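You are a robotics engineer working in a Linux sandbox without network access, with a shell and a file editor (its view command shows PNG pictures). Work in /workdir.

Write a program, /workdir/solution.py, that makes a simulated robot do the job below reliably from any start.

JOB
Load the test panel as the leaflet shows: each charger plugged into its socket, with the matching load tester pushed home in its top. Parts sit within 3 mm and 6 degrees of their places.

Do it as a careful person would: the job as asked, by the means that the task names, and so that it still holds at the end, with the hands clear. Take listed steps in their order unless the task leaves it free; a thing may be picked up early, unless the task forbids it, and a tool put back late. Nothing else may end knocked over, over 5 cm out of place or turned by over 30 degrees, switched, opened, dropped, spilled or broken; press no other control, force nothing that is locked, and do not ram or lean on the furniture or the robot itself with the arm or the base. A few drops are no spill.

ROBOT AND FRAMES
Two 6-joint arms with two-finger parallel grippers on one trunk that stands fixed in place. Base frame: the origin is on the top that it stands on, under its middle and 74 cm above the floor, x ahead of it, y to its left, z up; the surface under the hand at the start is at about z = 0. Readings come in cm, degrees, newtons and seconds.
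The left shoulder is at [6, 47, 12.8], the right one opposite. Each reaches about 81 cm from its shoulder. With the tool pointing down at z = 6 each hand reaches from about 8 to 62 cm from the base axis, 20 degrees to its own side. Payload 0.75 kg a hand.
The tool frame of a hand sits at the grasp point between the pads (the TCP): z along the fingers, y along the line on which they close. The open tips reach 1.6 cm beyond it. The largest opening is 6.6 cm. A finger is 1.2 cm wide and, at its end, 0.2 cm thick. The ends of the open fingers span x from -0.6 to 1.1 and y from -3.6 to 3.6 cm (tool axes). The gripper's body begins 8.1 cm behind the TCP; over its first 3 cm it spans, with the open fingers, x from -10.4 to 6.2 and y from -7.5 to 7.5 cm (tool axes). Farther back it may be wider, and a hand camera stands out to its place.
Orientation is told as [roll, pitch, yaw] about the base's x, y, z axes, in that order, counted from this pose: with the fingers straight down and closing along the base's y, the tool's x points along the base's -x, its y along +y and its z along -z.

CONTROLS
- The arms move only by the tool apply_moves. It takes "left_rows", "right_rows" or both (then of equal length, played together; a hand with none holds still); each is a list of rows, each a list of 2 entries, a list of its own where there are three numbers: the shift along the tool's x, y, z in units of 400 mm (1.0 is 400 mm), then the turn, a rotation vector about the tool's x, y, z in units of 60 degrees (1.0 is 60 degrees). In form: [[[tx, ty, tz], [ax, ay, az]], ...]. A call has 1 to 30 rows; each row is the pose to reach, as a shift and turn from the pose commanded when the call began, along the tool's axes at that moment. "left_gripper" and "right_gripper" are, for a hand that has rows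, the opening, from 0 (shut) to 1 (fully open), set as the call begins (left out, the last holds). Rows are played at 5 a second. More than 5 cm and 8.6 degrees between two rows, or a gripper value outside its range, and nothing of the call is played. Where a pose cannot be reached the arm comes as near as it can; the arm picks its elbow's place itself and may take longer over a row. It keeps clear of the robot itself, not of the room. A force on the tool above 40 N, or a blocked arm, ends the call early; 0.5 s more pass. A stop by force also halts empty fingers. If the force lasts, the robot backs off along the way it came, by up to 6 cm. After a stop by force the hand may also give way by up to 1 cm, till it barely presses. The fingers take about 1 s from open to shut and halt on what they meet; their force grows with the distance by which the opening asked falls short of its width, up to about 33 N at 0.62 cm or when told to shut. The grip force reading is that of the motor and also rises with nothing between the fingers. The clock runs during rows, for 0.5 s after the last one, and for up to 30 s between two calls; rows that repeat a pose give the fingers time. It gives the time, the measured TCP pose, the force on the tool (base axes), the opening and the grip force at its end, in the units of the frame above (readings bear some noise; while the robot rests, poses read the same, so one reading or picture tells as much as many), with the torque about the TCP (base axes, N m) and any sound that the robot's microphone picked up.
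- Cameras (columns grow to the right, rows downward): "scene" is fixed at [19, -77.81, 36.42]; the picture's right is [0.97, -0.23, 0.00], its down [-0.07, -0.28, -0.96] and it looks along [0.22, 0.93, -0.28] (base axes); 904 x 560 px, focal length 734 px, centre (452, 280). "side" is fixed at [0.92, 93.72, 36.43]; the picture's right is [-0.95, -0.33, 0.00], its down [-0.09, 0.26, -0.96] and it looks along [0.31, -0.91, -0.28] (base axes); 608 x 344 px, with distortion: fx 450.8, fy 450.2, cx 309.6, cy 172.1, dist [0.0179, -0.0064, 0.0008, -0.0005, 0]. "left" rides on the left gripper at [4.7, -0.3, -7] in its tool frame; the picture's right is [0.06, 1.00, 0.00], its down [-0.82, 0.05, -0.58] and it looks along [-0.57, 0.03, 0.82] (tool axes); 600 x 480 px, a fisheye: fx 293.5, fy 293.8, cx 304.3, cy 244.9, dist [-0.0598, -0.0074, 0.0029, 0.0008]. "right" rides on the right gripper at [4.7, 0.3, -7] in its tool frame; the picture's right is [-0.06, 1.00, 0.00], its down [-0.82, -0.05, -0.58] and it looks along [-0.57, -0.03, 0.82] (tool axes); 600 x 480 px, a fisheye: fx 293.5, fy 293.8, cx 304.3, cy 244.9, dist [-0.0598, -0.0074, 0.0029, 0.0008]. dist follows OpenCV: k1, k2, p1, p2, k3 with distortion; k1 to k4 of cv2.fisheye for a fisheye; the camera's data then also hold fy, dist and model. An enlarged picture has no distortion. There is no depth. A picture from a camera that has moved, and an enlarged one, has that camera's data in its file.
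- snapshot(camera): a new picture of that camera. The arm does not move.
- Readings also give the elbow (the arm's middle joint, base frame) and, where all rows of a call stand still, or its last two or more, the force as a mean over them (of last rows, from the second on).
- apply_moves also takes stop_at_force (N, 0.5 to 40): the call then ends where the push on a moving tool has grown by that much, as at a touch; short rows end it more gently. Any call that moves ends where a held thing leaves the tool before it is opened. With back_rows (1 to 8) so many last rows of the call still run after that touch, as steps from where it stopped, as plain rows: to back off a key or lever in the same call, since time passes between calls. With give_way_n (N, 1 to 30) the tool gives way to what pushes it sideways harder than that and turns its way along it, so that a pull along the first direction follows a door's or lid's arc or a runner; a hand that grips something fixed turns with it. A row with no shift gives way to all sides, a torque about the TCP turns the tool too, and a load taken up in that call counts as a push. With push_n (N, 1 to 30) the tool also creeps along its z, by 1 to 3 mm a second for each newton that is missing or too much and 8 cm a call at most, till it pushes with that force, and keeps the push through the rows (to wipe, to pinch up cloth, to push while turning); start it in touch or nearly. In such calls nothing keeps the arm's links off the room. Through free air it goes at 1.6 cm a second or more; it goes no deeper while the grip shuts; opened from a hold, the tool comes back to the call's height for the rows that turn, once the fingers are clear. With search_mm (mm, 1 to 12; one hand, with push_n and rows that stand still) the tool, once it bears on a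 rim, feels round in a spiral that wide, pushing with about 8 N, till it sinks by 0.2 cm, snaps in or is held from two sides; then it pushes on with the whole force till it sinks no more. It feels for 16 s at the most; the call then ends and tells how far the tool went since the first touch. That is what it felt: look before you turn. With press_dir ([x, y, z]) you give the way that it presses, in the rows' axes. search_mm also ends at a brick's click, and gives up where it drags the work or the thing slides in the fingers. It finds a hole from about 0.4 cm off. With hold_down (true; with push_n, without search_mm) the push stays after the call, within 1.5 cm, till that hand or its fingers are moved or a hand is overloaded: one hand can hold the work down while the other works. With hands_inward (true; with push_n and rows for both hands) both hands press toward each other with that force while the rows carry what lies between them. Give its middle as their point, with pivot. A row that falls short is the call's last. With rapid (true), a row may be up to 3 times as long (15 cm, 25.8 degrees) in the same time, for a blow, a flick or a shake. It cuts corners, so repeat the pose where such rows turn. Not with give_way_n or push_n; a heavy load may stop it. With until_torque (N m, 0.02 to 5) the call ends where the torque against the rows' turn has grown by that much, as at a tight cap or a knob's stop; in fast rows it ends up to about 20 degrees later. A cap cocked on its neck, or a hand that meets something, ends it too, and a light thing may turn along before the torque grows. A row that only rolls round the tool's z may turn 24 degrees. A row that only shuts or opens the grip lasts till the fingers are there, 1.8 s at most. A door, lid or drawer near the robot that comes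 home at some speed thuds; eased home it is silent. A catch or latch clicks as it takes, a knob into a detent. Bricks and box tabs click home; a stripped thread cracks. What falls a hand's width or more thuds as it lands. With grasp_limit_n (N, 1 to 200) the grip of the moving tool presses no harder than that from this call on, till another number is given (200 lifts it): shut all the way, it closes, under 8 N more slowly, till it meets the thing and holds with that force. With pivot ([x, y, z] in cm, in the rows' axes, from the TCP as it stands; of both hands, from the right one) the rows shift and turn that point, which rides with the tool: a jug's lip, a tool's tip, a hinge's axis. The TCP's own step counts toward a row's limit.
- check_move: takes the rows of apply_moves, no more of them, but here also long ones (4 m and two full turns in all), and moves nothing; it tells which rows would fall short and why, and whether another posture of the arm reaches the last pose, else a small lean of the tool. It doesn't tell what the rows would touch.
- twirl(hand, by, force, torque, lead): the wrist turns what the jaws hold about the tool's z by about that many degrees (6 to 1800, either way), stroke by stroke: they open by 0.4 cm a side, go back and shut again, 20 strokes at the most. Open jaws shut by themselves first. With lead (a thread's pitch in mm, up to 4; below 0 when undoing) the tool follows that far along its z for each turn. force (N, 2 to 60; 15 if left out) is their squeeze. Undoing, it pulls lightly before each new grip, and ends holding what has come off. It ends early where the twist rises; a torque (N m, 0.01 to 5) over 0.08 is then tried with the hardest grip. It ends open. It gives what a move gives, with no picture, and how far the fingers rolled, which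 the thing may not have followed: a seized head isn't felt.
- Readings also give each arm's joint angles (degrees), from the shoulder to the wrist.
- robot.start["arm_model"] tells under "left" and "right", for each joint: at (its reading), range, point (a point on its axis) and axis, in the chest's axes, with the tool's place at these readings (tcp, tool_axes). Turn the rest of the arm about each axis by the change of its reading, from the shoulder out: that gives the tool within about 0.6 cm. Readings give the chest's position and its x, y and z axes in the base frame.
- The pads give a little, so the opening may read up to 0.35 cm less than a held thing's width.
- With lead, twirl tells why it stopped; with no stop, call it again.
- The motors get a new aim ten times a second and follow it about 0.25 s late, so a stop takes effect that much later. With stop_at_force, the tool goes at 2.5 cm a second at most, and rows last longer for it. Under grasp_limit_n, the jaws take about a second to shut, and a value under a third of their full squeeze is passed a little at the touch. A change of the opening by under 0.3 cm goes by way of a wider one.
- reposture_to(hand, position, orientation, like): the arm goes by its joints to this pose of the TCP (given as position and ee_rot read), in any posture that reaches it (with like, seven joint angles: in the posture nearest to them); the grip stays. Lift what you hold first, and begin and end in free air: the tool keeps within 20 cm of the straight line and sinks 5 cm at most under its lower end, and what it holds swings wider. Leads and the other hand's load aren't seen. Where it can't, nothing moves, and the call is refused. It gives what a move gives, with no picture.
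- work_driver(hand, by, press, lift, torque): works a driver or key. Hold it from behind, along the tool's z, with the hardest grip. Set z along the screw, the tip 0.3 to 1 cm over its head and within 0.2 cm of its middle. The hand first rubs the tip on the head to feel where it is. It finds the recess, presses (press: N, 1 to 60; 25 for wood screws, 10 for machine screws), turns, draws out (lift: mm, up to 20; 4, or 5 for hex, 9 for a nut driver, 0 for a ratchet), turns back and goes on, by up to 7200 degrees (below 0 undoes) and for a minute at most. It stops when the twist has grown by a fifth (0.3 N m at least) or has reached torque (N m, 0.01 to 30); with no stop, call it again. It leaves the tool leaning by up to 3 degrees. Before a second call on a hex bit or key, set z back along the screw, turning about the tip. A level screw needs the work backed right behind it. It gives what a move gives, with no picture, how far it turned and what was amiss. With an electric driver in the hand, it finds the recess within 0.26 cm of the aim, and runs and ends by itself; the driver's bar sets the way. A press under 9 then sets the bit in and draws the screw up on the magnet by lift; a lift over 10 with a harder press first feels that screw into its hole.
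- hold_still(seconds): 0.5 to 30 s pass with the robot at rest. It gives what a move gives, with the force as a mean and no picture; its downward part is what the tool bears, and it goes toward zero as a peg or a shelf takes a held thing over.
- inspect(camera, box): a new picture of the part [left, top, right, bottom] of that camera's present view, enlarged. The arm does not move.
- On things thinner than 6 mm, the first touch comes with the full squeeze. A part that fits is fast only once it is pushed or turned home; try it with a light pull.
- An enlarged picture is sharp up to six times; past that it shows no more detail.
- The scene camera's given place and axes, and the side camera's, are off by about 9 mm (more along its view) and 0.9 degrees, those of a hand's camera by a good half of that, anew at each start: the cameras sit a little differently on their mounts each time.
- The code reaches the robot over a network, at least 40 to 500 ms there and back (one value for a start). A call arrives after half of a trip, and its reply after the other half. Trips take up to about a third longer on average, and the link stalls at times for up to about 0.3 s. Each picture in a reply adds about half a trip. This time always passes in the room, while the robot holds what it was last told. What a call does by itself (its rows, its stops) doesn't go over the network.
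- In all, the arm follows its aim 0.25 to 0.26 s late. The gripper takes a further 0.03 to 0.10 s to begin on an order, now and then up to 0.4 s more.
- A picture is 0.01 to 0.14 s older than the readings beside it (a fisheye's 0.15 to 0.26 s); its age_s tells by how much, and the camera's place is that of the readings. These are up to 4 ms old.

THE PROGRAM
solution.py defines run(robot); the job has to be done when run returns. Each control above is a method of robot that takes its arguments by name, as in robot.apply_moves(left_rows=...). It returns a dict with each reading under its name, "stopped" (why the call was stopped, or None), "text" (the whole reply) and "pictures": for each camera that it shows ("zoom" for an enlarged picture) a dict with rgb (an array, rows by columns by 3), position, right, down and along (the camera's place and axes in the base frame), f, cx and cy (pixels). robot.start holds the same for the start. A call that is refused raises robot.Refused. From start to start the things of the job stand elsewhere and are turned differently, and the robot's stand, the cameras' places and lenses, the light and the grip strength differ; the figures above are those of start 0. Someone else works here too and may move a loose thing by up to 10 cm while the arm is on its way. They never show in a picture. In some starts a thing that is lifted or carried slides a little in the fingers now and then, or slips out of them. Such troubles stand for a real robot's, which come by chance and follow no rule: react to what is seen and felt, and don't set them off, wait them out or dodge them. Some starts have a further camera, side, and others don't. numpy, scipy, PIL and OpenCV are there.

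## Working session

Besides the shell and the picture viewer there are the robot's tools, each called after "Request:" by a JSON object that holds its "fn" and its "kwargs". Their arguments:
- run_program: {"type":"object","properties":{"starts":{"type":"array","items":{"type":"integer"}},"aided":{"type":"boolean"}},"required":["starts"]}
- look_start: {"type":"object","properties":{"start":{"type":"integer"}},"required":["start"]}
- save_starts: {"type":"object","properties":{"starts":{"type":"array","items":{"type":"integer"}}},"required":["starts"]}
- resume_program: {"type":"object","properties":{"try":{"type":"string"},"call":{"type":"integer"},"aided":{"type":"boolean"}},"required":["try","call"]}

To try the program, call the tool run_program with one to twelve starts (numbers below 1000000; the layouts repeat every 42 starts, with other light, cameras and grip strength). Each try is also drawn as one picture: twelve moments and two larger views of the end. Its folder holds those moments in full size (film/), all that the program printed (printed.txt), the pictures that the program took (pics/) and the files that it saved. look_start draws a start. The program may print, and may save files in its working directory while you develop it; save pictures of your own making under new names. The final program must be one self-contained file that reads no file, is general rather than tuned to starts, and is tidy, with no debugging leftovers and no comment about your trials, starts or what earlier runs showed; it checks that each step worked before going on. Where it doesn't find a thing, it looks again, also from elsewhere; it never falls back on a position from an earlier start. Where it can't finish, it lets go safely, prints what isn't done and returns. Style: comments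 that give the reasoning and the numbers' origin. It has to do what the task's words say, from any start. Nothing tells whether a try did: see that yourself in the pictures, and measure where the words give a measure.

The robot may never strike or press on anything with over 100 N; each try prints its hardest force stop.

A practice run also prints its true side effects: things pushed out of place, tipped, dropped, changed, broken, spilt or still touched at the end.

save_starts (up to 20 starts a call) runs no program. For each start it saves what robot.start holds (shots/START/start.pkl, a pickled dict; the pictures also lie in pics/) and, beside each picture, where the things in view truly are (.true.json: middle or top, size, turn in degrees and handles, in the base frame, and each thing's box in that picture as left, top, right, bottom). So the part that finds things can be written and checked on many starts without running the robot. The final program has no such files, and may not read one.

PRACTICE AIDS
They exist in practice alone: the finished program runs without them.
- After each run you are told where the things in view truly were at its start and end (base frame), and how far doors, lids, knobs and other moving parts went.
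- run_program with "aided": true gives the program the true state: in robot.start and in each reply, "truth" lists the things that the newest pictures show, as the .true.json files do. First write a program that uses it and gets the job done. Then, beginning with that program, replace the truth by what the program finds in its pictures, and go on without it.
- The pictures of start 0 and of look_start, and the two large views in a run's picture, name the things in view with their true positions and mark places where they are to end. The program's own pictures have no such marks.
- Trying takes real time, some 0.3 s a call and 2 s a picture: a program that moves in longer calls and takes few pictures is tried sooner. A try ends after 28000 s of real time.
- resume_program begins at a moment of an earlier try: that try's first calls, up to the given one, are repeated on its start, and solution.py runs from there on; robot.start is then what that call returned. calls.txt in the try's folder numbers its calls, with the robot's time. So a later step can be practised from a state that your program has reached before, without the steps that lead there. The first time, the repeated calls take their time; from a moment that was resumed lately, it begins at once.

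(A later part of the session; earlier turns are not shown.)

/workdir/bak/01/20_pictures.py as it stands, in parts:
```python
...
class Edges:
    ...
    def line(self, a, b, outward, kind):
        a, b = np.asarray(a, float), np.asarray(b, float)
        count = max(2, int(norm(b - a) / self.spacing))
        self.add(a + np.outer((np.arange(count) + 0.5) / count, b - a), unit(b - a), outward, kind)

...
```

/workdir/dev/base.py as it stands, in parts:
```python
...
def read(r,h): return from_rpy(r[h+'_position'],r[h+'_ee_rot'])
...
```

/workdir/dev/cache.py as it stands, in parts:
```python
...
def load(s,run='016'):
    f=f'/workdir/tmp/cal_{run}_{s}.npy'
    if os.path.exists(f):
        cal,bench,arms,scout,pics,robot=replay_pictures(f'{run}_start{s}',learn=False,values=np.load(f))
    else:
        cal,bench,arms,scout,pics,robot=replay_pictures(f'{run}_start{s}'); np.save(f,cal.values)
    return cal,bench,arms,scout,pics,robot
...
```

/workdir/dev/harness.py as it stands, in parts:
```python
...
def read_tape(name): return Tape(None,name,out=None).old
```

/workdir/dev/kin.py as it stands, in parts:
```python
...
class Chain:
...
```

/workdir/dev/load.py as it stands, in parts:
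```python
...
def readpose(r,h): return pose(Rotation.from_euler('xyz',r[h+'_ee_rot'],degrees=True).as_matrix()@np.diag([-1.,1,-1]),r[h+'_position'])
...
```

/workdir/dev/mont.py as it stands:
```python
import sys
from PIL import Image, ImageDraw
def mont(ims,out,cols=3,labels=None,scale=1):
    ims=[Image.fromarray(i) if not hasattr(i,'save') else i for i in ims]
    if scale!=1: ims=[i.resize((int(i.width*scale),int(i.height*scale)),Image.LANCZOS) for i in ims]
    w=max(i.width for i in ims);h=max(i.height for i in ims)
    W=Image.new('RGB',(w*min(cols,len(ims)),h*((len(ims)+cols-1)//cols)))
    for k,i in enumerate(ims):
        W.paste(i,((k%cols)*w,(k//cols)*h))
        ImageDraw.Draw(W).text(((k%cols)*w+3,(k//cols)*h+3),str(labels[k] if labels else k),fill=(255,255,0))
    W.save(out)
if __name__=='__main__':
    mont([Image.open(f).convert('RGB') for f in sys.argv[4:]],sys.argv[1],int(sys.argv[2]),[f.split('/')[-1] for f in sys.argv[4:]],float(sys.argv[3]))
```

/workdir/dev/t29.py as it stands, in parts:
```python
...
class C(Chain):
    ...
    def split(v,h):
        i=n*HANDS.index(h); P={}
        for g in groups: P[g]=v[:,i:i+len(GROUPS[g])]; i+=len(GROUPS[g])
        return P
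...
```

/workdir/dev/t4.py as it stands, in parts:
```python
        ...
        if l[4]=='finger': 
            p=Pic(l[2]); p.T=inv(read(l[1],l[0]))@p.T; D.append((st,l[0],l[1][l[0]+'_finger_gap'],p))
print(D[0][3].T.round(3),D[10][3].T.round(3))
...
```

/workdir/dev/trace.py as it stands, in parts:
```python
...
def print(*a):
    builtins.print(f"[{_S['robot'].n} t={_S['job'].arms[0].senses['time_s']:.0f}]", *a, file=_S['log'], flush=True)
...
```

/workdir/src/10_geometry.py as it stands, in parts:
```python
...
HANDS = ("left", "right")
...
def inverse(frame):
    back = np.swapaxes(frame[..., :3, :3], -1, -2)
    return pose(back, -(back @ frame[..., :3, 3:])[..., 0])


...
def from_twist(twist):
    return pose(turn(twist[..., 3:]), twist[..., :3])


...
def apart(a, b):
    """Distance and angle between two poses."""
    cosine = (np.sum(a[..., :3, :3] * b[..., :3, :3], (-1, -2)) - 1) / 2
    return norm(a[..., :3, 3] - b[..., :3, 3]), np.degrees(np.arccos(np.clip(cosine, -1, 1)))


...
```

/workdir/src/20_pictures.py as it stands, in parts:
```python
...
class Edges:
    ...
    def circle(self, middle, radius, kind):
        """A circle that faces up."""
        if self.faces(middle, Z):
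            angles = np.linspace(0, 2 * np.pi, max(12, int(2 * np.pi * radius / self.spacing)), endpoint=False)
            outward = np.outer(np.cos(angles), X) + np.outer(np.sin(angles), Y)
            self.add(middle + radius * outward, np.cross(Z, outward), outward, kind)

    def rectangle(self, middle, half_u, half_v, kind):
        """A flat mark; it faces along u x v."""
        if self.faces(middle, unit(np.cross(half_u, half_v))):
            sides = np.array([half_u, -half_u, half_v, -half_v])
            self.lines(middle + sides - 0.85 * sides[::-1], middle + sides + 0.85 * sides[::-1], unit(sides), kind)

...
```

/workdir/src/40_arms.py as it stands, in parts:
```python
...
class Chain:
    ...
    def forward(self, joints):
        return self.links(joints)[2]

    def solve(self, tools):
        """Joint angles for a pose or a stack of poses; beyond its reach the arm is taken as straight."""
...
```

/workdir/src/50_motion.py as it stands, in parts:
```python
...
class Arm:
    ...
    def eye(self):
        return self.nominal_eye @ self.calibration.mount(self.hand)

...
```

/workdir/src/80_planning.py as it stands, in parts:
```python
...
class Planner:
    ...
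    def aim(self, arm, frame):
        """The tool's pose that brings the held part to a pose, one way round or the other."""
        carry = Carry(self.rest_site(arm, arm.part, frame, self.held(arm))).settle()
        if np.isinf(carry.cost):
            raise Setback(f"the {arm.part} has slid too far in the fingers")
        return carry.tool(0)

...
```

```bash
cd /workdir; cat src/30_models.py
```

```text
# ---------------------------------------------------------------- the things' shapes

SOCKET_PITCH = np.array([9.0, 8.0])
DISC_RADIUS, HOLE_RADIUS, PIN_PITCH = 2.7, 0.3, 1.9
PANEL_HEIGHT = 5.0
PANEL_HALF = np.array([9.35, 12.85])
PANEL_COLOUR = np.array([138, 153, 166])
# Sockets 1 to 6 in the panel's frame, which sits in the middle of its top with x to the back row.
SOCKETS = [np.array([row / 2, column, 0]) * np.r_[SOCKET_PITCH, 0] for row in (1, -1) for column in (1, 0, -1)]


class Model:
    def likeness(self, picture, frame):
        """A function that rates colours as those of the thing's body, if it has such a colour."""
        return None


class PanelModel(Model):
    def __init__(self, fine=True):
        self.fine = fine

    def edges(self, eye):
        edges = Edges(eye, 0.3)
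        for socket in SOCKETS:
            edges.circle(socket, DISC_RADIUS, BRIGHT)
            for side in (-1, 1) if self.fine else ():
                edges.circle(socket + side * PIN_PITCH / 2 * Y, HOLE_RADIUS, DARK)
        return edges.table()


class SlabModel(Model):
    """The chargers' tray or the testers' rack: a dark block. Its frame sits in the middle of its foot."""

    def __init__(self, name, half_depth, half_width, height):
        self.name, self.half = name, np.array([half_depth, half_width, height / 2])
        self.solid = box(self.half * (-1, -1, 0), self.half * (1, 1, 2))
        self.level = height

    def paint(self, rgb):
        return lowest(greyness(rgb), ramp(rgb.mean(-1), 125, 100))

    def pattern(self, x, y):
        beyond = np.maximum(np.abs(x) - self.half[0], np.abs(y) - self.half[1])
        return (beyond < 0) & (beyond > -2.5), (beyond > 0.5) & (beyond < 3)

    def edges(self, eye):
        edges = Edges(eye, 0.5)
        edges.block(self.half[2] * Z, self.half, 0.05, ANY)
        return edges.table()


class LeafletModel(Model):
    """An A3 board that leans back by 30 degrees on a folded foot. Its frame sits under its lower edge."""

    name, level, HALF_WIDTH, HEIGHT = "leaflet", 0.4, 21.0, 30.3
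    # The board's own frame has x up the board and z out of its face, like the panel drawn on it.
    BOARD = shift(0, 0, level) @ spin(Y, -60)
    solid = Solid([(x, y, z) for y in (-21.2, 21.2) for x, z in ((-0.3, 0), (15.0, 26.8), (19.3, 26.8), (19.3, 0))])

    def paint(self, rgb):
        return PAINTS["white"](rgb)

    def pattern(self, x, y):
        beyond = np.maximum(-x, np.abs(y) - self.HALF_WIDTH)
        return (beyond < 0) & (x < 3), (beyond > 0.5) & (beyond < 4) & (x < 3)

    def edges(self, eye):
        edges = Edges(eye, 0.6)
        up = self.BOARD[:3, 0] * self.HEIGHT / 2
        edges.rectangle(self.BOARD[:3, 3] + up, up, self.HALF_WIDTH * Y, BRIGHT)
        return edges.table()


class PlanModel(Model):
    """The leaflet's drawing headed "from above": the loaded panel, dark on white paper."""

    SCALE, ON_LEAFLET = 0.45, LeafletModel.BOARD @ shift(6.7, -12.6, 0.5)

    def edges(self, eye):
        edges = Edges(eye, 0.2)
        edges.rectangle(np.zeros(3), *(np.diag(PANEL_HALF * self.SCALE) @ (X, Y)), DARK)
        for socket in SOCKETS:
            edges.circle(socket * self.SCALE, DISC_RADIUS * self.SCALE, ANY)
        return edges.table()


FURNITURE = [LeafletModel(), SlabModel("tray", 6.4, 9.85, 3.2), SlabModel("rack", 5.75, 8.0, 2.6)]


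class FingersModel(Model):
    """Three straight edges of each finger as its own camera sees them, in the tool's frame."""

    LINES = np.array([[[0.89, 0.20, 1.08], [1.74, 1.78, -2.55], [1, 1, 0]],
                      [[0.69, 0.00, 1.62], [0.04, -0.02, 1.59], [0, -1, 0]],
                      [[-0.16, 0.01, 1.31], [-2.07, 0.52, -3.57], [0, -1, 0]]])

    def __init__(self, gap):
        self.gap = gap

    def edges(self, eye):
        edges = Edges(eye, 0.12)
        lines = self.LINES + np.outer((1, 1, 0), self.gap / 2 * Y)
        edges.lines(*np.swapaxes(np.concatenate([lines, lines * (1, -1, 1)]), 0, 1), DARK)
        return edges.table()


# A finger as two convex pieces, the blade and the knuckle; y counts from the pad.
FINGER = [np.array([[0.8, 0, 1.65], [0.8, 0.15, 1.65], [-0.1, 0, 1.62], [-0.1, 0.15, 1.62],
                    [-2.7, 0.7, -5.35], [-2.7, 2.6, -5.35], [2.0, 2.25, -3.55], [2.0, 0.5, -3.55]]),
          np.array([[x, y, z] for y in (0.6, 2.75) for x, z in
                    ((2.0, -3.55), (2.65, -4.3), (2.7, -5.1), (1.9, -6.0), (1.9, -8.1), (-2.2, -8.1), (-2.7, -5.35))])]
FINGER_SOLIDS = [[Solid(piece * (1, side, 1)) for piece in FINGER] for side in (-1, 1)]


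def finger_solids(tool, gap):
    return [piece.at(tool @ shift(0, side * gap / 2, 0))
            for side, pieces in zip((-1, 1), FINGER_SOLIDS) for piece in pieces]


class PartModel(Model):
    """A charger or a tester. Its frame sits in the middle of its body and, once it is seated,
    has the panel's axes: x across its thickness, y across its width, z up."""

    def __init__(self, colour, half, radius, stem):
        self.colour, self.half, self.radius, self.stem = colour, np.array(half), radius, stem[2]
        self.body = box(-self.half, self.half)
        self.core = box(0.1 - self.half, self.half - 0.1)
        self.tip = -(self.half[2] + self.stem) * Z
        self.pieces = [self.body, box(self.tip - np.multiply(stem, (1, 1, 0)), self.tip + stem)]
        self.points = np.concatenate([piece.points for piece in self.pieces])
        # Patches of the body's faces: their middles, and their normals as long as their areas.
        spots = np.array([p for p in itertools.product((-1, -0.78, -0.39, 0, 0.39, 0.78, 1), repeat=3)
                          if np.sum(np.abs(p) == 1) == 1])
        self.skin = spots * self.half
        self.patches = np.fix(spots) * np.prod(self.half) / self.half * 4 / 25

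    def edges(self, eye):
        outline, marks = Edges(eye), Edges(eye, 0.12)
        outline.block(np.zeros(3), self.half, self.radius, BODY)
        self.add_marks(marks)
        rows = marks.table()
        return np.concatenate([outline.table(), rows[~self.core.hides(eye, rows[:, :3], 0.05)]])

    def likeness(self, picture, frame):
        points = self.skin[~self.core.hides(apply(inverse(frame), picture.eye), self.skin)]
        points = apply(frame, points)
        points = points[picture.shows(points)]
        if len(points) < 5:
            return None
        colours = picture.sample(picture.project(points))
        typical = colours[PAINTS[self.colour](colours) > 0.5]
        hue, level = tint(np.median(typical if len(typical) > 4 else colours, 0))

        def rate(rgb):
            other_hue, other_level = tint(rgb)
            slack = 0.14 + 0.3 * norm(hue)
            return np.exp(-0.5 * (norm(other_hue - hue) / slack) ** 2 - 0.5 * ((other_level - level) / 0.75) ** 2)
        return rate


class ChargerModel(PartModel):
    kind = "charger"
    PORT = np.array([0.37, 0.76])

    def __init__(self, colour):
        super().__init__(colour, (1.4, 2.2, 2.5), 0.4, (0.2, 1.15, 1.9))

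    def add_marks(self, edges):
        if self.colour != "black":
            edges.rectangle(self.half[2] * Z, self.PORT[0] * X, self.PORT[1] * Y, DARK)
        edges.rods(self.tip + np.outer((-0.5, 0.5), PIN_PITCH * Y) + 0.95 * Z, np.array([Z, Z]) * 0.7, 0.2, ANY)


class TesterModel(PartModel):
    kind = "tester"
    PLUG = np.array([0.225, 0.6])
    LABEL = (1.35, 0.8, 0.55)

    def __init__(self, colour):
        super().__init__(colour, (0.65, 1.1, 2.6), 0.2, (*self.PLUG, 0.9))

    def add_marks(self, edges):
        height, half_width, half_height = self.LABEL
        for side in (-1, 1):
            edges.rectangle(height * Z + side * self.half[0] * X, half_width * Y, side * half_height * Z, DARK)
        edges.block(self.tip + self.stem / 2 * Z, np.r_[self.PLUG, self.stem / 2], 0.03, ANY)


def ramp(value, low, high):
    return np.clip((value - low) / (high - low), 0, 1)


def lead(rgb, a, b):
    """By how much colour channel a exceeds channel b, as a log ratio."""
    return np.log((rgb[..., a] + 12.0) / (rgb[..., b] + 12.0))


def lowest(*rates):
    return np.minimum.reduce(rates)


def greyness(rgb):
    """1 for a grey; the mat is greener by a lead of 0.27 and the wood is redder than blue by 0.3."""
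    return lowest(ramp(lead(rgb, 1, 0), 0.22, 0.15), ramp(np.abs(lead(rgb, 0, 2) + 0.07), 0.22, 0.14))


# How much a balanced colour looks like each paint; the bounds lie between the paints and what is near them.
PAINTS = {
    "green": lambda c: lowest(ramp(lead(c, 1, 2), 0.22, 0.4), ramp(lead(c, 1, 0), 0.1, 0.22)),
    "white": lambda c: lowest(greyness(c), ramp(lead(c, 0, 2), -0.15, -0.09), ramp(c.mean(-1), 85, 115)),
    "black": lambda c: lowest(np.maximum(greyness(c), ramp(c.mean(-1), 42, 30)), ramp(c.mean(-1), 135, 100)),
    "red": lambda c: ramp(lead(c, 0, 1), 0.3, 0.55),
    "yellow": lambda c: lowest(ramp(lead(c, 1, 2), 0.35, 0.55), ramp(lead(c, 0, 1), -0.1, 0.0)),
    "blue": lambda c: lowest(ramp(lead(c, 2, 0), 0.3, 0.5), ramp(lead(c, 2, 1), 0.15, 0.3)),
}
MODELS = {model.colour: model for model in [ChargerModel(colour) for colour in ("white", "black", "green")]
          + [TesterModel(colour) for colour in ("yellow", "red", "blue")]}
```

```bash
cd /workdir; cat dev/harness.py dev/load.py; cat runs/017_start0/log.txt | cut -c1-190 | head -120
```

```text
# records every call so that a try can be replayed offline or resumed
import pickle,zlib,os,json,glob
class Tape:
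    def __init__(s,robot=None,source=None,upto=0,out='tape.pkl'):
        s.robot=robot; s.seen=[]; s.n=0; s.old=[]; s.upto=upto
        if source:
            with open((glob.glob(f'/workdir/runs/{source}')+glob.glob(f'/workdir/runs/{source}*'))[0]+'/tape.pkl','rb') as f:
                while True:
                    try: s.old.append(pickle.load(f))
                    except Exception: break
        s.f=open(out,'wb') if out else None
        s.start=s.old[0][2] if source else robot.start
        s.Refused=robot.Refused if robot else type('Refused',(Exception,),{})
        s.put(('start',{},s.start))
    def put(s,e):
        if s.f: pickle.dump(e,s.f); s.f.flush()
        s.seen.append((e[0],e[1],{"truth":e[2].get("truth")} if isinstance(e[2],dict) else e[2]))
    def __getattr__(s,name):
        def call(**kw):
            s.n+=1
            if s.old and (s.n<=s.upto or s.robot is None):
                if s.n>=len(s.old): raise SystemExit('end of tape')
                e=s.old[s.n]
                if e[0]!=name: raise SystemExit(f'tape diverged at {s.n}: {e[0]} vs {name}')
            else:
                try: e=(name,kw,getattr(s.robot,name)(**kw))
                except s.Refused as x: e=(name,kw,str(x))
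            s.put(e)
            if isinstance(e[2],str): raise s.Refused(e[2])
            return e[2]
        return call
def read_tape(name): return Tape(None,name,out=None).old
import os
os.environ["OPENBLAS_NUM_THREADS"]="1"; os.environ["OMP_NUM_THREADS"]="1"
import glob,pickle,sys,time,json
sys.path.insert(0,'/workdir/dev')
for _f in sorted(glob.glob('/workdir/src/*.py')): exec(compile(open(_f).read(),_f,'exec'))
from mont import mont
np.set_printoptions(precision=2,suppress=True,linewidth=170)
def readpose(r,h): return pose(Rotation.from_euler('xyz',r[h+'_ee_rot'],degrees=True).as_matrix()@np.diag([-1.,1,-1]),r[h+'_position'])
def draw(pic,items,gamma=.7,crop=None,scale=1):
    im=(255*np.clip(pic.rgb/255,0,1)**gamma).astype(np.uint8)
    if scale!=1: im=cv2.resize(im,None,fx=scale,fy=scale,interpolation=cv2.INTER_CUBIC)
    allp=[]
    for k,(m,T) in enumerate(items):
        rows=m.edges(apply(inverse(T),pic.eye)); P=apply(T,rows[:,:3]); ok=pic.shows(P); uv=(pic.project(P)+.5)*scale-.5
        if k==0: allp=uv
        for (u,v),o in zip(uv,ok):
            if 0<=u<im.shape[1]-1 and 0<=v<im.shape[0]-1: im[int(round(v)),int(round(u))]=(255,0,255) if o else (0,120,255)
    if crop:
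        c=(allp.min(0)+allp.max(0))/2; im=cv2.getRectSubPix(im,(crop,crop),(float(round(c[0])+.5),float(round(c[1])+.5)))
    return im
def truth(s):
    th={}
    for f in glob.glob(f'/workdir/shots/{s%42}/pics/*.true.json'):
        for t in json.load(open(f))['things']: th[(t['name'],tuple(t['centre']))]=t
    return list(th.values())
cv2.setNumThreads(1)
[63 t=172]  close black charger [43.63 16.19  4.05] z [-0.01 -0.26  0.97] moved [  0.17 178.05] merit 0.53 lead 1.3 from 54
[63 t=172] parts True 28 ['gre[40.8 48.2  1.3]', 'gre[50.2 31.7  1.4]', 'bla[51.5 13.1  1.4]', 'whi[21.4 39.8  1.4]', 'whi[21.6 27.8  1.5]', 'bla[43.6 16.2  4.1]']
[67 t=183]  close green charger [50.31 31.72  1.34] z [-0.33 -0.94 -0.03] moved [0.11 3.46] merit 0.71 lead 3.2 from 63
[67 t=183] PLAN green charger left seat [37.6 -6.5  7.5] cost 6.0 w 4.4 tilt 44>48 cam top skew 0
[70 t=190]  glance sup 0.67 n 160 cover [20.23 24.04] [-0.05  0.23 -0.13] 2.1 
[74 t=196]  picked gap 4.29 off [ 0.05  0.   -0.05]
[78 t=206]  load sup 0.58/0.58 n 160 [-0.11  0.04 -0.18] [ 0.  -0.  -0.5]
[84 t=217]  PUSH 20 4 no from [-0.14 -0.02  1.91] [ 0.4  0.3 -0.2] to [-0.09 -0.1   0.11] [ 0.8 -2.1  0.5] went [-0.05, 0.05, -1.41] 6s
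[86 t=236]  PUSH 27 2 no from [-0.09 -0.1   0.11] [ 0.8 -2.1  0.5] to [-0.01  0.06 -0.06] [-1.3 -3.2  2.6] went [0.04, 0.17, -0.19] 18s
[87 t=236]  load sup 0.52/0.52 n 160 [ 0.04 -0.01 -0.04] [-0.6 -4.4  1.2]
[89 t=239] Setback: the green charger is not home yet
[95 t=254]  close green charger [37.69 -6.31  7.78] z [-0.01  0.06  1.  ] moved [0.34 3.48] merit 0.77 lead 1.9 from 89
[95 t=254] PLAN green charger right seat [37.6 -6.5  7.5] cost 0.7 w 2.8 tilt 3>6 cam under skew 0
[98 t=260]  glance sup 0.66 n 160 cover [14.9  18.38] [-0.04  0.07 -0.31] 1.6 
[102 t=266]  picked gap 2.7 off [-0.03  0.    0.08]
[104 t=281]  PUSH 20 4 no from [ 0.    0.   -0.03] [0. 0. 0.] to [-0.02 -0.05 -0.27] [-0.6 -0.1 -0.1] went [-0.03, -0.03, -0.21] 15s
[106 t=288]  PUSH 27 2 SNAP from [-0.02 -0.05 -0.27] [-0.6 -0.1 -0.1] to [-0.01 -0.11 -0.37] [ 0.5 -0.7 -0.2] went [-0.02, -0.08, -0.11] 7s
[109 t=291]  glance sup 0.68 n 160 cover [15.26 19.01] [-0.03  0.05 -0.12] 2.4 
[118 t=314]  close black charger [43.62 16.22  4.09] z [-0.   -0.27  0.96] moved [0.05 1.05] merit 0.55 lead 1.2 from 109
[118 t=314] PLAN black charger left seat [37.6  1.5  7.5] cost 0.9 w 4.4 tilt 4>12 cam top skew 0
[121 t=319]  glance sup 0.55 n 113 cover [11.01 12.04] [-0.18  0.28 -0.12] 7.2 
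[124 t=323] Setback: the fingers met something on their way to the black charger
[132 t=342]  close black charger [43.62 16.2   4.08] z [-0.01 -0.26  0.97] moved [0.37 7.98] merit 0.52 lead 1.1 from 124
[132 t=342] PLAN black charger left seat [37.6  1.5  7.5] cost 0.9 w 4.4 tilt 3>12 cam top skew 0
[136 t=355]  glance sup 0.59 n 104 cover [11.22 12.29] [-0.1   0.28 -0.19] 5.2 
[139 t=359] Setback: the fingers met something on their way to the black charger
[143 t=367]  close black charger [51.56 13.07  1.28] z [ 1.    0.08 -0.02] moved [0.16 4.76] merit 0.66 lead 2.9 from 139
[143 t=367] PLAN black charger left rest [28.5  9.4  6.4] cost 2.1 w 4.4 tilt 5>6 cam top skew 0
[146 t=375]  glance sup 0.63 n 158 cover [22.29 25.5 ] [-0.13 -0.04 -0.26] 3.5 
[149 t=380] Setback: the fingers met something on their way to the black charger
[153 t=388]  close black charger [51.58 13.06  1.31] z [ 1.    0.08 -0.02] moved [0.33 3.05] merit 0.66 lead 2.7 from 149
[153 t=388] PLAN black charger left rest [28.5  9.4  6.4] cost 2.0 w 4.4 tilt 5>6 cam top skew 0
[156 t=395]  glance sup 0.64 n 162 cover [21.06 25.15] [-0.13 -0.   -0.31] 3.1 
[160 t=401]  picked gap 4.31 off [0.09 0.   0.02]
[164 t=411]  load sup 0.68/0.68 n 141 [ 0.06  0.02 -0.62] [-0.8 -0.5  0. ]
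[174 t=426]  close black charger [28.44  9.44  6.27] z [-1.   -0.   -0.03] moved [0.12 2.57] merit 0.70 lead 2.2 from 170
[174 t=426] PLAN black charger left seat [37.6  1.5  7.5] cost 2.5 w 4.4 tilt 74>18 cam top skew 0
[177 t=434]  glance sup 0.57 n 106 cover [11.09 11.18] [ 0.22  0.1  -0.16] 6.4 
[181 t=440]  picked gap 4.29 off [-0.17  0.   -0.02]
[184 t=448]  load sup 0.69/0.69 n 130 [-0.14  0.03 -0.27] [-0.4 -4.6 -0.3]
[190 t=460]  PUSH 20 4 SNAP from [-0.1  -0.08  2.22] [-0.1 -0.1 -0.1] to [-0.13 -0.09 -0.3 ] [ 1.7 -2.9 -0.2] went [-0.04, 0.03, -1.79] 7s
[193 t=462]  glance sup 0.61 n 74 cover [18.4  19.25] [-0.01 -0.11 -0.14] 1.6 
[197 t=473]  close white charger [21.39 39.8   1.49] z [-0.5  -0.87 -0.02] moved [0.11 3.1 ] merit 0.73 lead 2.9 from 193
[197 t=473] PLAN white charger left seat [37.5  9.5  7.5] cost 4.5 w 4.4 tilt 49>42 cam top skew 0
[200 t=482]  glance sup 0.73 n 160 cover [19.   23.03] [ 0.01  0.19 -0.15] 1.6 
[203 t=486] Setback: the fingers met something on their way to the white charger
[207 t=494]  close white charger [21.42 39.79  1.47] z [-0.5  -0.87 -0.01] moved [0.24 1.32] merit 0.75 lead 3.1 from 203
[207 t=494] PLAN white charger left seat [37.5  9.5  7.5] cost 4.4 w 4.4 tilt 49>42 cam top skew 0
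[210 t=502]  glance sup 0.70 n 160 cover [18.57 22.48] [-0.01  0.18 -0.13] 1.4 
[213 t=506] Setback: the fingers met something on their way to the white charger
[217 t=514]  close white charger [21.72 27.94  1.45] z [-0.42  0.91 -0.01] moved [0.14 3.15] merit 0.77 lead 3.1 from 213
[217 t=514] PLAN white charger left seat [37.5  9.5  7.5] cost 6.7 w 4.4 tilt 37>54 cam top skew 0
[220 t=518]  glance sup 0.73 n 160 cover [19.85 24.65] [ 0.06 -0.15 -0.15] 3.3 
[224 t=524]  picked gap 4.32 off [-0.06  0.   -0.02]
[227 t=532]  load sup 0.67/0.67 n 160 [ 0.01  0.03 -0.18] [ 0.  -1.  -0.1]
[233 t=541]  PUSH 20 4 no from [-0.02 -0.08  2.18] [0.3 0.  0. ] to [-0.04 -0.02  0.18] [-0.4 -1.9 -0.1] went [-0.03, 0.11, -1.42] 6s
[235 t=559]  PUSH 27 2 SNAP from [-0.04 -0.02  0.18] [-0.4 -1.9 -0.1] to [-0.1   0.05 -0.39] [-2.5 -3.4 -2.3] went [-0.04, 0.08, -0.62] 18s
[238 t=562]  glance sup 0.59 n 160 cover [7.66 9.62] [-0.03  0.07 -0.1 ] 1.0 
[242 t=571]  close green charger [40.82 48.18  1.41] z [ 0.93 -0.38  0.  ] moved [0.14 4.96] merit 0.72 lead 3.1 from 238
[242 t=571] PLAN green charger left seat [28.5  9.4  7.5] cost 5.2 w 4.4 tilt 42>48 cam under skew 0
[245 t=576]  glance sup 0.66 n 162 cover [22.02 25.52] [-0.04 -0.   -0.21] 3.8 
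[249 t=582]  picked gap 4.28 off [0.12 0.   0.07]
[252 t=590]  load sup 0.72/0.72 n 127 [ 0.    0.02 -0.17] [-0.6  0.6  0.6]
[258 t=598]  PUSH 20 4 no from [ 0.08 -0.1   2.06] [ 0.4  0.1 -0.3] to [0.2  0.05 0.51] [ 0.4 -1.2 -0. ] went [0.05, 0.08, -1.23] 5s
[260 t=616]  PUSH 27 2 no from [0.2  0.05 0.51] [ 0.4 -1.2 -0. ] to [0.28 0.09 0.39] [-0.3 -0.4 -0.3] went [0.07, 0.05, -0.1] 18s
[261 t=616]  load sup 0.59/0.60 n 132 [-0.03 -0.01 -0.08] [-0.1  1.2 -0.2]
[263 t=620] Setback: the green charger is not home yet
[267 t=629]  close green charger [28.54  9.63  8.  ] z [-0.01  0.07  1.  ] moved [0.23 4.42] merit 0.69 lead 1.7 from 263
[267 t=629] PLAN green charger left seat [28.5  9.4  7.5] cost 0.5 w 4.4 tilt 4>0 cam top skew 0
[270 t=636]  glance sup 0.66 n 160 cover [16.51 20.96] [ 0.04 -0.   -0.27] 1.9 
[274 t=641]  picked gap 4.33 off [0.03 0.   0.05]
[276 t=659]  PUSH 20 4 no from [0.   0.   0.23] [0. 0. 0.] to [-0.09 -0.07  0.15] [ 0.4 -1.3 -0.2] went [-0.05, -0.06, -0.09] 18s
[278 t=668]  PUSH 27 2 SNAP from [-0.09 -0.07  0.15] [ 0.4 -1.3 -0.2] to [-0.01 -0.13 -0.28] [ 1.2 -1.  -0.2] went [0.09, -0.09, -0.44] 9s
[281 t=671]  glance sup 0.68 n 149 cover [18.78 23.2 ] [ 0.08  0.1  -0.13] 1.4 
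[287 t=685]  close black charger [43.63 16.17  4.15] z [-0.01 -0.25  0.97] moved [0.41 5.93] merit 0.57 lead 1.1 from 281
[287 t=685] PLAN black charger left seat [28.6 -6.6  7.5] cost 1.6 w 4.4 tilt 4>18 cam top skew 0
[291 t=697]  glance sup 0.63 n 126 cover [12.15 13.4 ] [-0.09  0.13 -0.21] 2.7 
[295 t=703] Setback: the fingers met something on their way to the black charger
[303 t=721]  close black charger [43.61 16.19  4.13] z [-0.01 -0.26  0.97] moved [0.23 2.2 ] merit 0.55 lead 1.4 from 295
[303 t=721] PLAN black charger left seat [28.6 -6.6  7.5] cost 1.6 w 4.4 tilt 3>18 cam top skew 0
[307 t=734]  glance sup 0.70 n 74 cover [12.77 13.91] [-0.01  0.06 -0.18] 1.3 
[311 t=740]  picked gap 4.3 off [-0.04  0.    0.09]
[315 t=752]  load sup 0.65/0.65 n 130 [-0.1   0.03 -0.23] [-0.1 -1.6  0.1]
[321 t=761]  PUSH 20 4 no from [-0.03  0.    2.22] [-0.  0.  0.] to [-0.21 -0.    0.21] [-0.2 -0.4 -0.3] went [0.0, 0.01, -0.64] 4s
[323 t=771]  PUSH 27 2 SNAP from [-0.21 -0.    0.21] [-0.2 -0.4 -0.3] to [-0.21 -0.   -0.29] [-1.2 -1.6 -0.3] went [0.0, 0.05, -0.5] 10s
[326 t=774]  glance sup 0.69 n 130 cover [17.57 17.99] [-0.11 -0.04 -0.1 ] 0.3 
[330 t=784]  close white charger [21.41 39.79  1.51] z [-0.5  -0.86 -0.01] moved [0.25 1.56] merit 0.75 lead 3.3 from 326
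[330 t=784] PLAN white charger left seat [28.6  1.4  7.5] cost 4.6 w 4.4 tilt 49>42 cam top skew 0
[333 t=792]  glance sup 0.72 n 160 cover [19.11 23.01] [ 0.04  0.17 -0.14] 1.4 
[336 t=796] Setback: the fingers met something on their way to the white charger
[340 t=804]  close white charger [21.42 39.79  1.49] z [-0.5  -0.87 -0.02] moved [0.21 1.51] merit 0.76 lead 3.2 from 336
[340 t=804] PLAN white charger left seat [28.6  1.4  7.5] cost 4.6 w 4.4 tilt 49>42 cam top skew 0
[343 t=812]  glance sup 0.69 n 160 cover [18.67 22.7 ] [ 0.01  0.15 -0.11] 1.6 
[346 t=816] Setback: the fingers met something on their way to the white charger
[350 t=825]  close white charger [21.4  39.78  1.51] z [-0.5  -0.86 -0.02] moved [0.2  1.92] merit 0.75 lead 3.4 from 346
[350 t=825] PLAN white charger left seat [28.6  1.4  7.5] cost 4.7 w 4.4 tilt 49>42 cam top skew 0
[353 t=832]  glance sup 0.75 n 168 cover [23.41 25.64] [ 0.09  0.12 -0.27] 1.4 
[356 t=836] Setback: the fingers met something on their way to the white charger
[360 t=844]  close white charger [21.38 39.78  1.52] z [-0.5  -0.87 -0.02] moved [0.32 1.04] merit 0.75 lead 3.7 from 356
[360 t=844] PLAN white charger left seat [28.6  1.4  7.5] cost 4.6 w 4.4 tilt 49>42 cam top skew 0
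[363 t=851]  glance sup 0.73 n 160 cover [18.63 23.12] [ 0.07  0.2  -0.29] 1.6 
[366 t=855] Setback: the fingers met something on their way to the white charger
[370 t=863]  close white charger [21.41 39.79  1.47] z [-0.5  -0.87 -0.02] moved [0.31 1.64] merit 0.76 lead 3.9 from 366
[370 t=863] PLAN white charger left seat [28.6  1.4  7.5] cost 4.7 w 4.4 tilt 49>42 cam top skew 0
[373 t=870]  glance sup 0.75 n 168 cover [23.72 25.83] [ 0.07  0.09 -0.25] 1.6 
[376 t=874] Setback: the fingers met something on their way to the white charger
[380 t=883]  close white charger [21.41 39.79  1.47] z [-0.5  -0.87 -0.02] moved [0.27 1.68] merit 0.76 lead 3.5 from 376
[380 t=883] PLAN white charger left seat [28.6  1.4  7.5] cost 4.7 w 4.4 tilt 49>42 cam top skew 0
[383 t=890]  glance sup 0.75 n 168 cover [23.39 25.72] [ 0.06  0.15 -0.23] 1.1 
[386 t=894] Setback: the fingers met something on their way to the white charger
[390 t=902]  close white charger [21.37 39.79  1.51] z [-0.5  -0.87 -0.02] moved [0.33 1.42] merit 0.75 lead 3.3 from 386
[390 t=902] PLAN white charger left seat [28.6  1.4  7.5] cost 4.7 w 4.4 tilt 49>42 cam top skew 0
[393 t=910]  glance sup 0.74 n 160 cover [19.19 23.14] [ 0.06  0.21 -0.16] 1.6 
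[396 t=914] Setback: the fingers met something on their way to the white charger
[400 t=923]  close white charger [21.38 39.78  1.48] z [-0.51 -0.86  0.  ] moved [0.26 0.  ] merit 0.76 lead 3.0 from 396
[400 t=923] PLAN white charger left seat [28.6  1.4  7.5] cost 4.4 w 4.4 tilt 54>36 cam top skew 0
[403 t=930]  glance sup 0.75 n 160 cover [21.12 24.31] [ 0.08  0.2  -0.15] 0.0 
[406 t=934] Setback: the fingers met something on their way to the white charger
[410 t=942]  close white charger [21.41 39.77  1.45] z [-0.5  -0.87 -0.01] moved [0.24 0.  ] merit 0.75 lead 3.8 from 406
[410 t=942] PLAN white charger left seat [28.6  1.4  7.5] cost 4.7 w 4.4 tilt 49>42 cam top skew 0
```

```bash
cd /workdir; cat > dev/u1.py <<'EOF'
exec(open('/workdir/dev/load.py').read())
from harness import *
name=sys.argv[1]; tape=read_tape(name)
for a in sys.argv[2:]:
    lo,hi=map(int,a.split('-'))
    for n in range(lo,hi+1):
        nm,kw,r=tape[n]
        if isinstance(r,str): print(n,nm,r[:100]); continue
        h='left' if 'left_rows' in kw else 'right' if 'right_rows' in kw else None
        if h is None: print(n,nm); continue
        rows=np.array(kw[h+'_rows']); 
        print(n,nm,h,len(rows),'last',rows[-1,0]*40,rows[-1,1]*60,{k:v for k,v in kw.items() if 'rows' not in k},'pos',r[h+'_position'],r[h+'_ee_rot'],'F',r[h+'_force'],r['stopped'])
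    print()
EOF
python3 dev/u1.py 017_start0 199-203 120-124 145-149 292-295 69-74
```

```text
199 apply_moves left 29 last [-2.71 -4.86 12.83] [ -75.87  -20.64 -103.88] {} pos [19.35, 35.86, 7.42] [-5.4, -44.9, 65.3] F [0.4, 0.0, 1.6] None
200 inspect
201 apply_moves left 5 last [0.82 1.09 4.05] [-3.71 -0.74  2.54] {} pos [19.54, 37.04, 5.69] [-2.9, -45.5, 63.7] F [-0.3, -1.0, 2.0] None
202 apply_moves left 2 last [0. 0. 0.] [0. 0. 0.] {'left_gripper': np.float64(1.0)} pos [19.54, 37.07, 5.68] [-2.9, -45.5, 63.7] F [-0.2, -0.4, 1.9] None
203 apply_moves left 5 last [-1.61 -0.36 -4.65] [ 0.56 -0.35  0.14] {} pos [18.78, 35.48, 9.4] [-1.3, -47.4, 62.2] F [0.5, -0.2, -1.9] None

120 apply_moves left 7 last [-3.49 -1.72 11.28] [-13.14  21.97  -4.97] {} pos [43.26, 15.35, 8.45] [3.0, -2.7, 89.4] F [4.9, -3.2, -0.2] None
121 inspect
122 apply_moves left 2 last [-0.26 -0.27  1.07] [-2.01 -3.68 -3.55] {} pos [43.47, 15.74, 9.13] [3.6, -4.7, 92.8] F [-3.4, 3.7, -1.1] None
123 apply_moves left 2 last [0. 0. 0.] [0. 0. 0.] {'left_gripper': np.float64(1.0)} pos [43.49, 15.74, 9.12] [3.6, -4.7, 92.8] F [-4.3, 3.1, -0.2] None
124 apply_moves left 6 last [-0.19  0.1  -5.  ] [ 0.01 -0.    0.15] {} pos [43.87, 15.55, 13.94] [3.6, -5.1, 92.9] F [-3.9, 3.1, -1.2] None

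145 apply_moves left 18 last [-1.77 -2.08 13.  ] [  9.96  30.34 105.56] {} pos [51.38, 12.0, 8.02] [0.5, 4.4, -174.6] F [-4.9, 4.0, -1.9] None
146 inspect
147 apply_moves left 4 last [-0.31 -0.32  3.28] [-2.28  1.65 -0.41] {} pos [50.95, 12.25, 2.53] [1.1, 4.4, -174.8] F [4.9, -4.3, -1.7] None
148 apply_moves left 2 last [0. 0. 0.] [0. 0. 0.] {'left_gripper': np.float64(1.0)} pos [50.96, 12.24, 2.54] [1.1, 4.4, -174.8] F [4.8, -4.2, -0.6] None
149 apply_moves left 6 last [ 0.27  0.12 -5.01] [-0.02 -0.01  0.15] {} pos [50.75, 12.4, 7.12] [0.9, 4.2, -174.5] F [0.8, 0.7, -1.9] None

292 apply_moves left 2 last [-0.24 -0.16  1.17] [ 0.2  -0.98 -2.31] {} pos [43.72, 15.84, 8.37] [1.2, 5.2, 92.0] F [2.9, -2.1, -0.2] None
293 apply_moves left 3 last [-0.2   0.09  2.27] [-0.71 -0.9   0.31] {} pos [43.75, 15.92, 7.32] [0.7, 5.1, 92.0] F [-0.1, 0.7, 1.4] None
294 apply_moves left 2 last [0. 0. 0.] [0. 0. 0.] {'left_gripper': np.float64(1.0)} pos [43.7, 15.95, 7.23] [0.7, 5.0, 92.0] F [0.4, 0.2, 1.7] None
295 apply_moves left 6 last [ 0.32  0.08 -4.99] [-0.07  0.07  0.31] {} pos [43.23, 16.09, 9.74] [3.0, 3.3, 91.8] F [0.6, 0.3, -1.9] None

69 apply_moves left 24 last [-3.07 -3.23 13.64] [ -74.01  -12.1  -113.68] {} pos [49.5, 28.57, 7.5] [-2.3, -40.1, 72.9] F [-3.7, 3.8, 0.8] None
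70 inspect
71 apply_moves left 4 last [1.43 0.57 3.64] [-2.23  1.09  0.46] {} pos [49.66, 29.47, 4.34] [-0.5, -39.1, 72.7] F [0.5, -0.6, 2.2] None
72 apply_moves left 3 last [0.49 0.34 1.98] [-0.61  0.08  0.21] {} pos [49.57, 30.31, 2.37] [0.3, -38.8, 72.6] F [0.5, 0.6, 1.8] None
73 apply_moves left 1 last [ 0.09 -0.02  0.73] [ 0.12 -0.24  0.08] {} pos [49.65, 30.78, 1.74] [0.3, -39.1, 72.6] F [1.0, -0.7, 1.3] None
74 apply_moves left 2 last [0. 0. 0.] [0. 0. 0.] {'left_gripper': 0.0} pos [49.64, 30.83, 1.63] [0.3, -39.1, 72.5] F [-1.2, -2.8, 4.5] None
```

```bash
cd /workdir; cat > dev/u2.py <<'EOF'
exec(open('/workdir/dev/load.py').read())
from harness import *
def motion(name):
    tape=read_tape(name); start=tape[0][2]; out={h:[] for h in HANDS}
    ch={h:Chain(start,h) for h in HANDS}; aim={h:readpose(start,h) for h in HANDS}; last={h:ch[h].solve(aim[h]) for h in HANDS}
    for n,(nm,kw,r) in enumerate(tape):
        if nm!='apply_moves' or isinstance(r,str): continue
        h='left' if 'left_rows' in kw else 'right'
        rows=np.array(kw[h+'_rows']); aims=aim[h]@from_twist(np.concatenate([rows[:,0]*40,rows[:,1]*60],1))
        path=ch[h].solve(np.concatenate([aim[h][None],aims])); aim[h]=aims[-1]; P=readpose(r,h); q=ch[h].solve(P)
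        special=bool(r['stopped'] or 'push_n' in kw or apart(aim[h],P)[0]>4)
        if special: aim[h]=P
        # joint torque from the wrench
        e=1e-3; J=np.array([np.r_[(T[:3,3]-P[:3,3])/100,Rotation.from_matrix(T[:3,:3]@P[:3,:3].T).as_rotvec()]/np.radians(e) for T in ch[h].forward(q+e*np.eye(6))@inverse(ch[h].forward(q))@P])
        tau=J@np.r_[r[h+'_force'],r[h+'_moment']]
        out[h].append(dict(n=n,path=path,q=q,q0=last[h],lag=path[-1]-q,tau=tau,special=special,gap=r[h+'_finger_gap'],P=P,kw=kw,t=r['time_s'])); last[h]=q
    return out,ch
if __name__=='__main__':
    import matplotlib; matplotlib.use('Agg'); import matplotlib.pyplot as plt
    fig,ax=plt.subplots(4,6,figsize=(18,11))
    for k,name in enumerate(sys.argv[1:]):
        out,ch=motion(name)
        for i,h in enumerate(HANDS):
            d=[e for e in out[h] if not e['special']]
            lag=np.array([e['lag'] for e in d]); tau=np.array([e['tau'] for e in d]); mv=np.array([e['q']-e['q0'] for e in d])
            dirs=np.array([ (e['path'][-1]-e['path'][max(-len(e['path']),-6)]) for e in d])
            for j in range(6):
                ax[2*k+i,j].scatter(tau[:,j],lag[:,j],c=np.sign(dirs[:,j])*np.minimum(np.abs(dirs[:,j]),2),cmap='coolwarm',s=8); ax[2*k+i,j].set_title(f'{name} {h} j{j}')
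    plt.tight_layout(); plt.savefig('tmp/u2.png',dpi=75)
EOF
python3 -c "import matplotlib; print(matplotlib.__version__)"; python3 dev/u2.py 017_start0 017_start8
```

```text
Traceback (most recent call last):
  File "<string>", line 1, in <module>
    import matplotlib; print(matplotlib.__version__)
    ^^^^^^^^^^^^^^^^^
ModuleNotFoundError: No module named 'matplotlib'
Traceback (most recent call last):
  File "/workdir/dev/u2.py", line 19, in <module>
    import matplotlib; matplotlib.use('Agg'); import matplotlib.pyplot as plt
    ^^^^^^^^^^^^^^^^^
ModuleNotFoundError: No module named 'matplotlib'
```

```bash
cd /workdir; cat > dev/plot.py <<'EOF'
import numpy as np,cv2
def scatter(x,y,c=None,title='',size=(260,220)):
    w,h=size; im=np.full((h,w,3),255,np.uint8); x=np.asarray(x,float); y=np.asarray(y,float)
    if len(x)==0: return im
    lo=np.array([x.min(),y.min()]); hi=np.array([x.max(),y.max()]); pad=(hi-lo)*.06+1e-6; lo-=pad; hi+=pad
    f=lambda a,b:(int((a-lo[0])/(hi[0]-lo[0])*w),int(h-(b-lo[1])/(hi[1]-lo[1])*h))
    cv2.line(im,f(0,lo[1]),f(0,hi[1]),(200,200,200)); cv2.line(im,f(lo[0],0),f(hi[0],0),(200,200,200))
    for i in range(len(x)):
        v=0 if c is None else float(np.clip(c[i],-1,1)); col=(int(120-120*v),int(120-120*abs(v)),int(120+120*v))
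        cv2.circle(im,f(x[i],y[i]),2,col,-1)
    cv2.putText(im,title,(3,12),0,.4,(0,0,0)); cv2.putText(im,f'x {lo[0]:.2f}..{hi[0]:.2f} y {lo[1]:.2f}..{hi[1]:.2f}',(3,h-4),0,.38,(0,0,0)); cv2.rectangle(im,(0,0),(w-1,h-1),(0,0,0))
    return im
def grid(ims,cols,path):
    while len(ims)%cols: ims.append(np.full_like(ims[0],255))
    cv2.imwrite(path,np.vstack([np.hstack(ims[i:i+cols]) for i in range(0,len(ims),cols)]))
EOF
python3 - <<'EOF'
s=open('/workdir/dev/u2.py').read()
s=s[:s.index("if __name__")]+'''if __name__=='__main__':
    from plot import *
    ims=[]
    for k,name in enumerate(sys.argv[1:]):
        out,ch=motion(name)
        for i,h in enumerate(HANDS):
            d=[e for e in out[h] if not e['special']]
            lag=np.array([e['lag'] for e in d]); tau=np.array([e['tau'] for e in d]); mv=np.array([e['q']-e['q0'] for e in d])
            dirs=np.array([ (e['path'][-1]-e['path'][max(-len(e['path']),-6)]) for e in d])
            for j in range(6): ims.append(scatter(tau[:,j],lag[:,j],dirs[:,j]/2,f'{name} {h} j{j}'))
    grid(ims,6,'tmp/u2.png')
'''
open('/workdir/dev/u2.py','w').write(s)
EOF
python3 dev/u2.py 017_start0 017_start8
```

```text
(no output)
```

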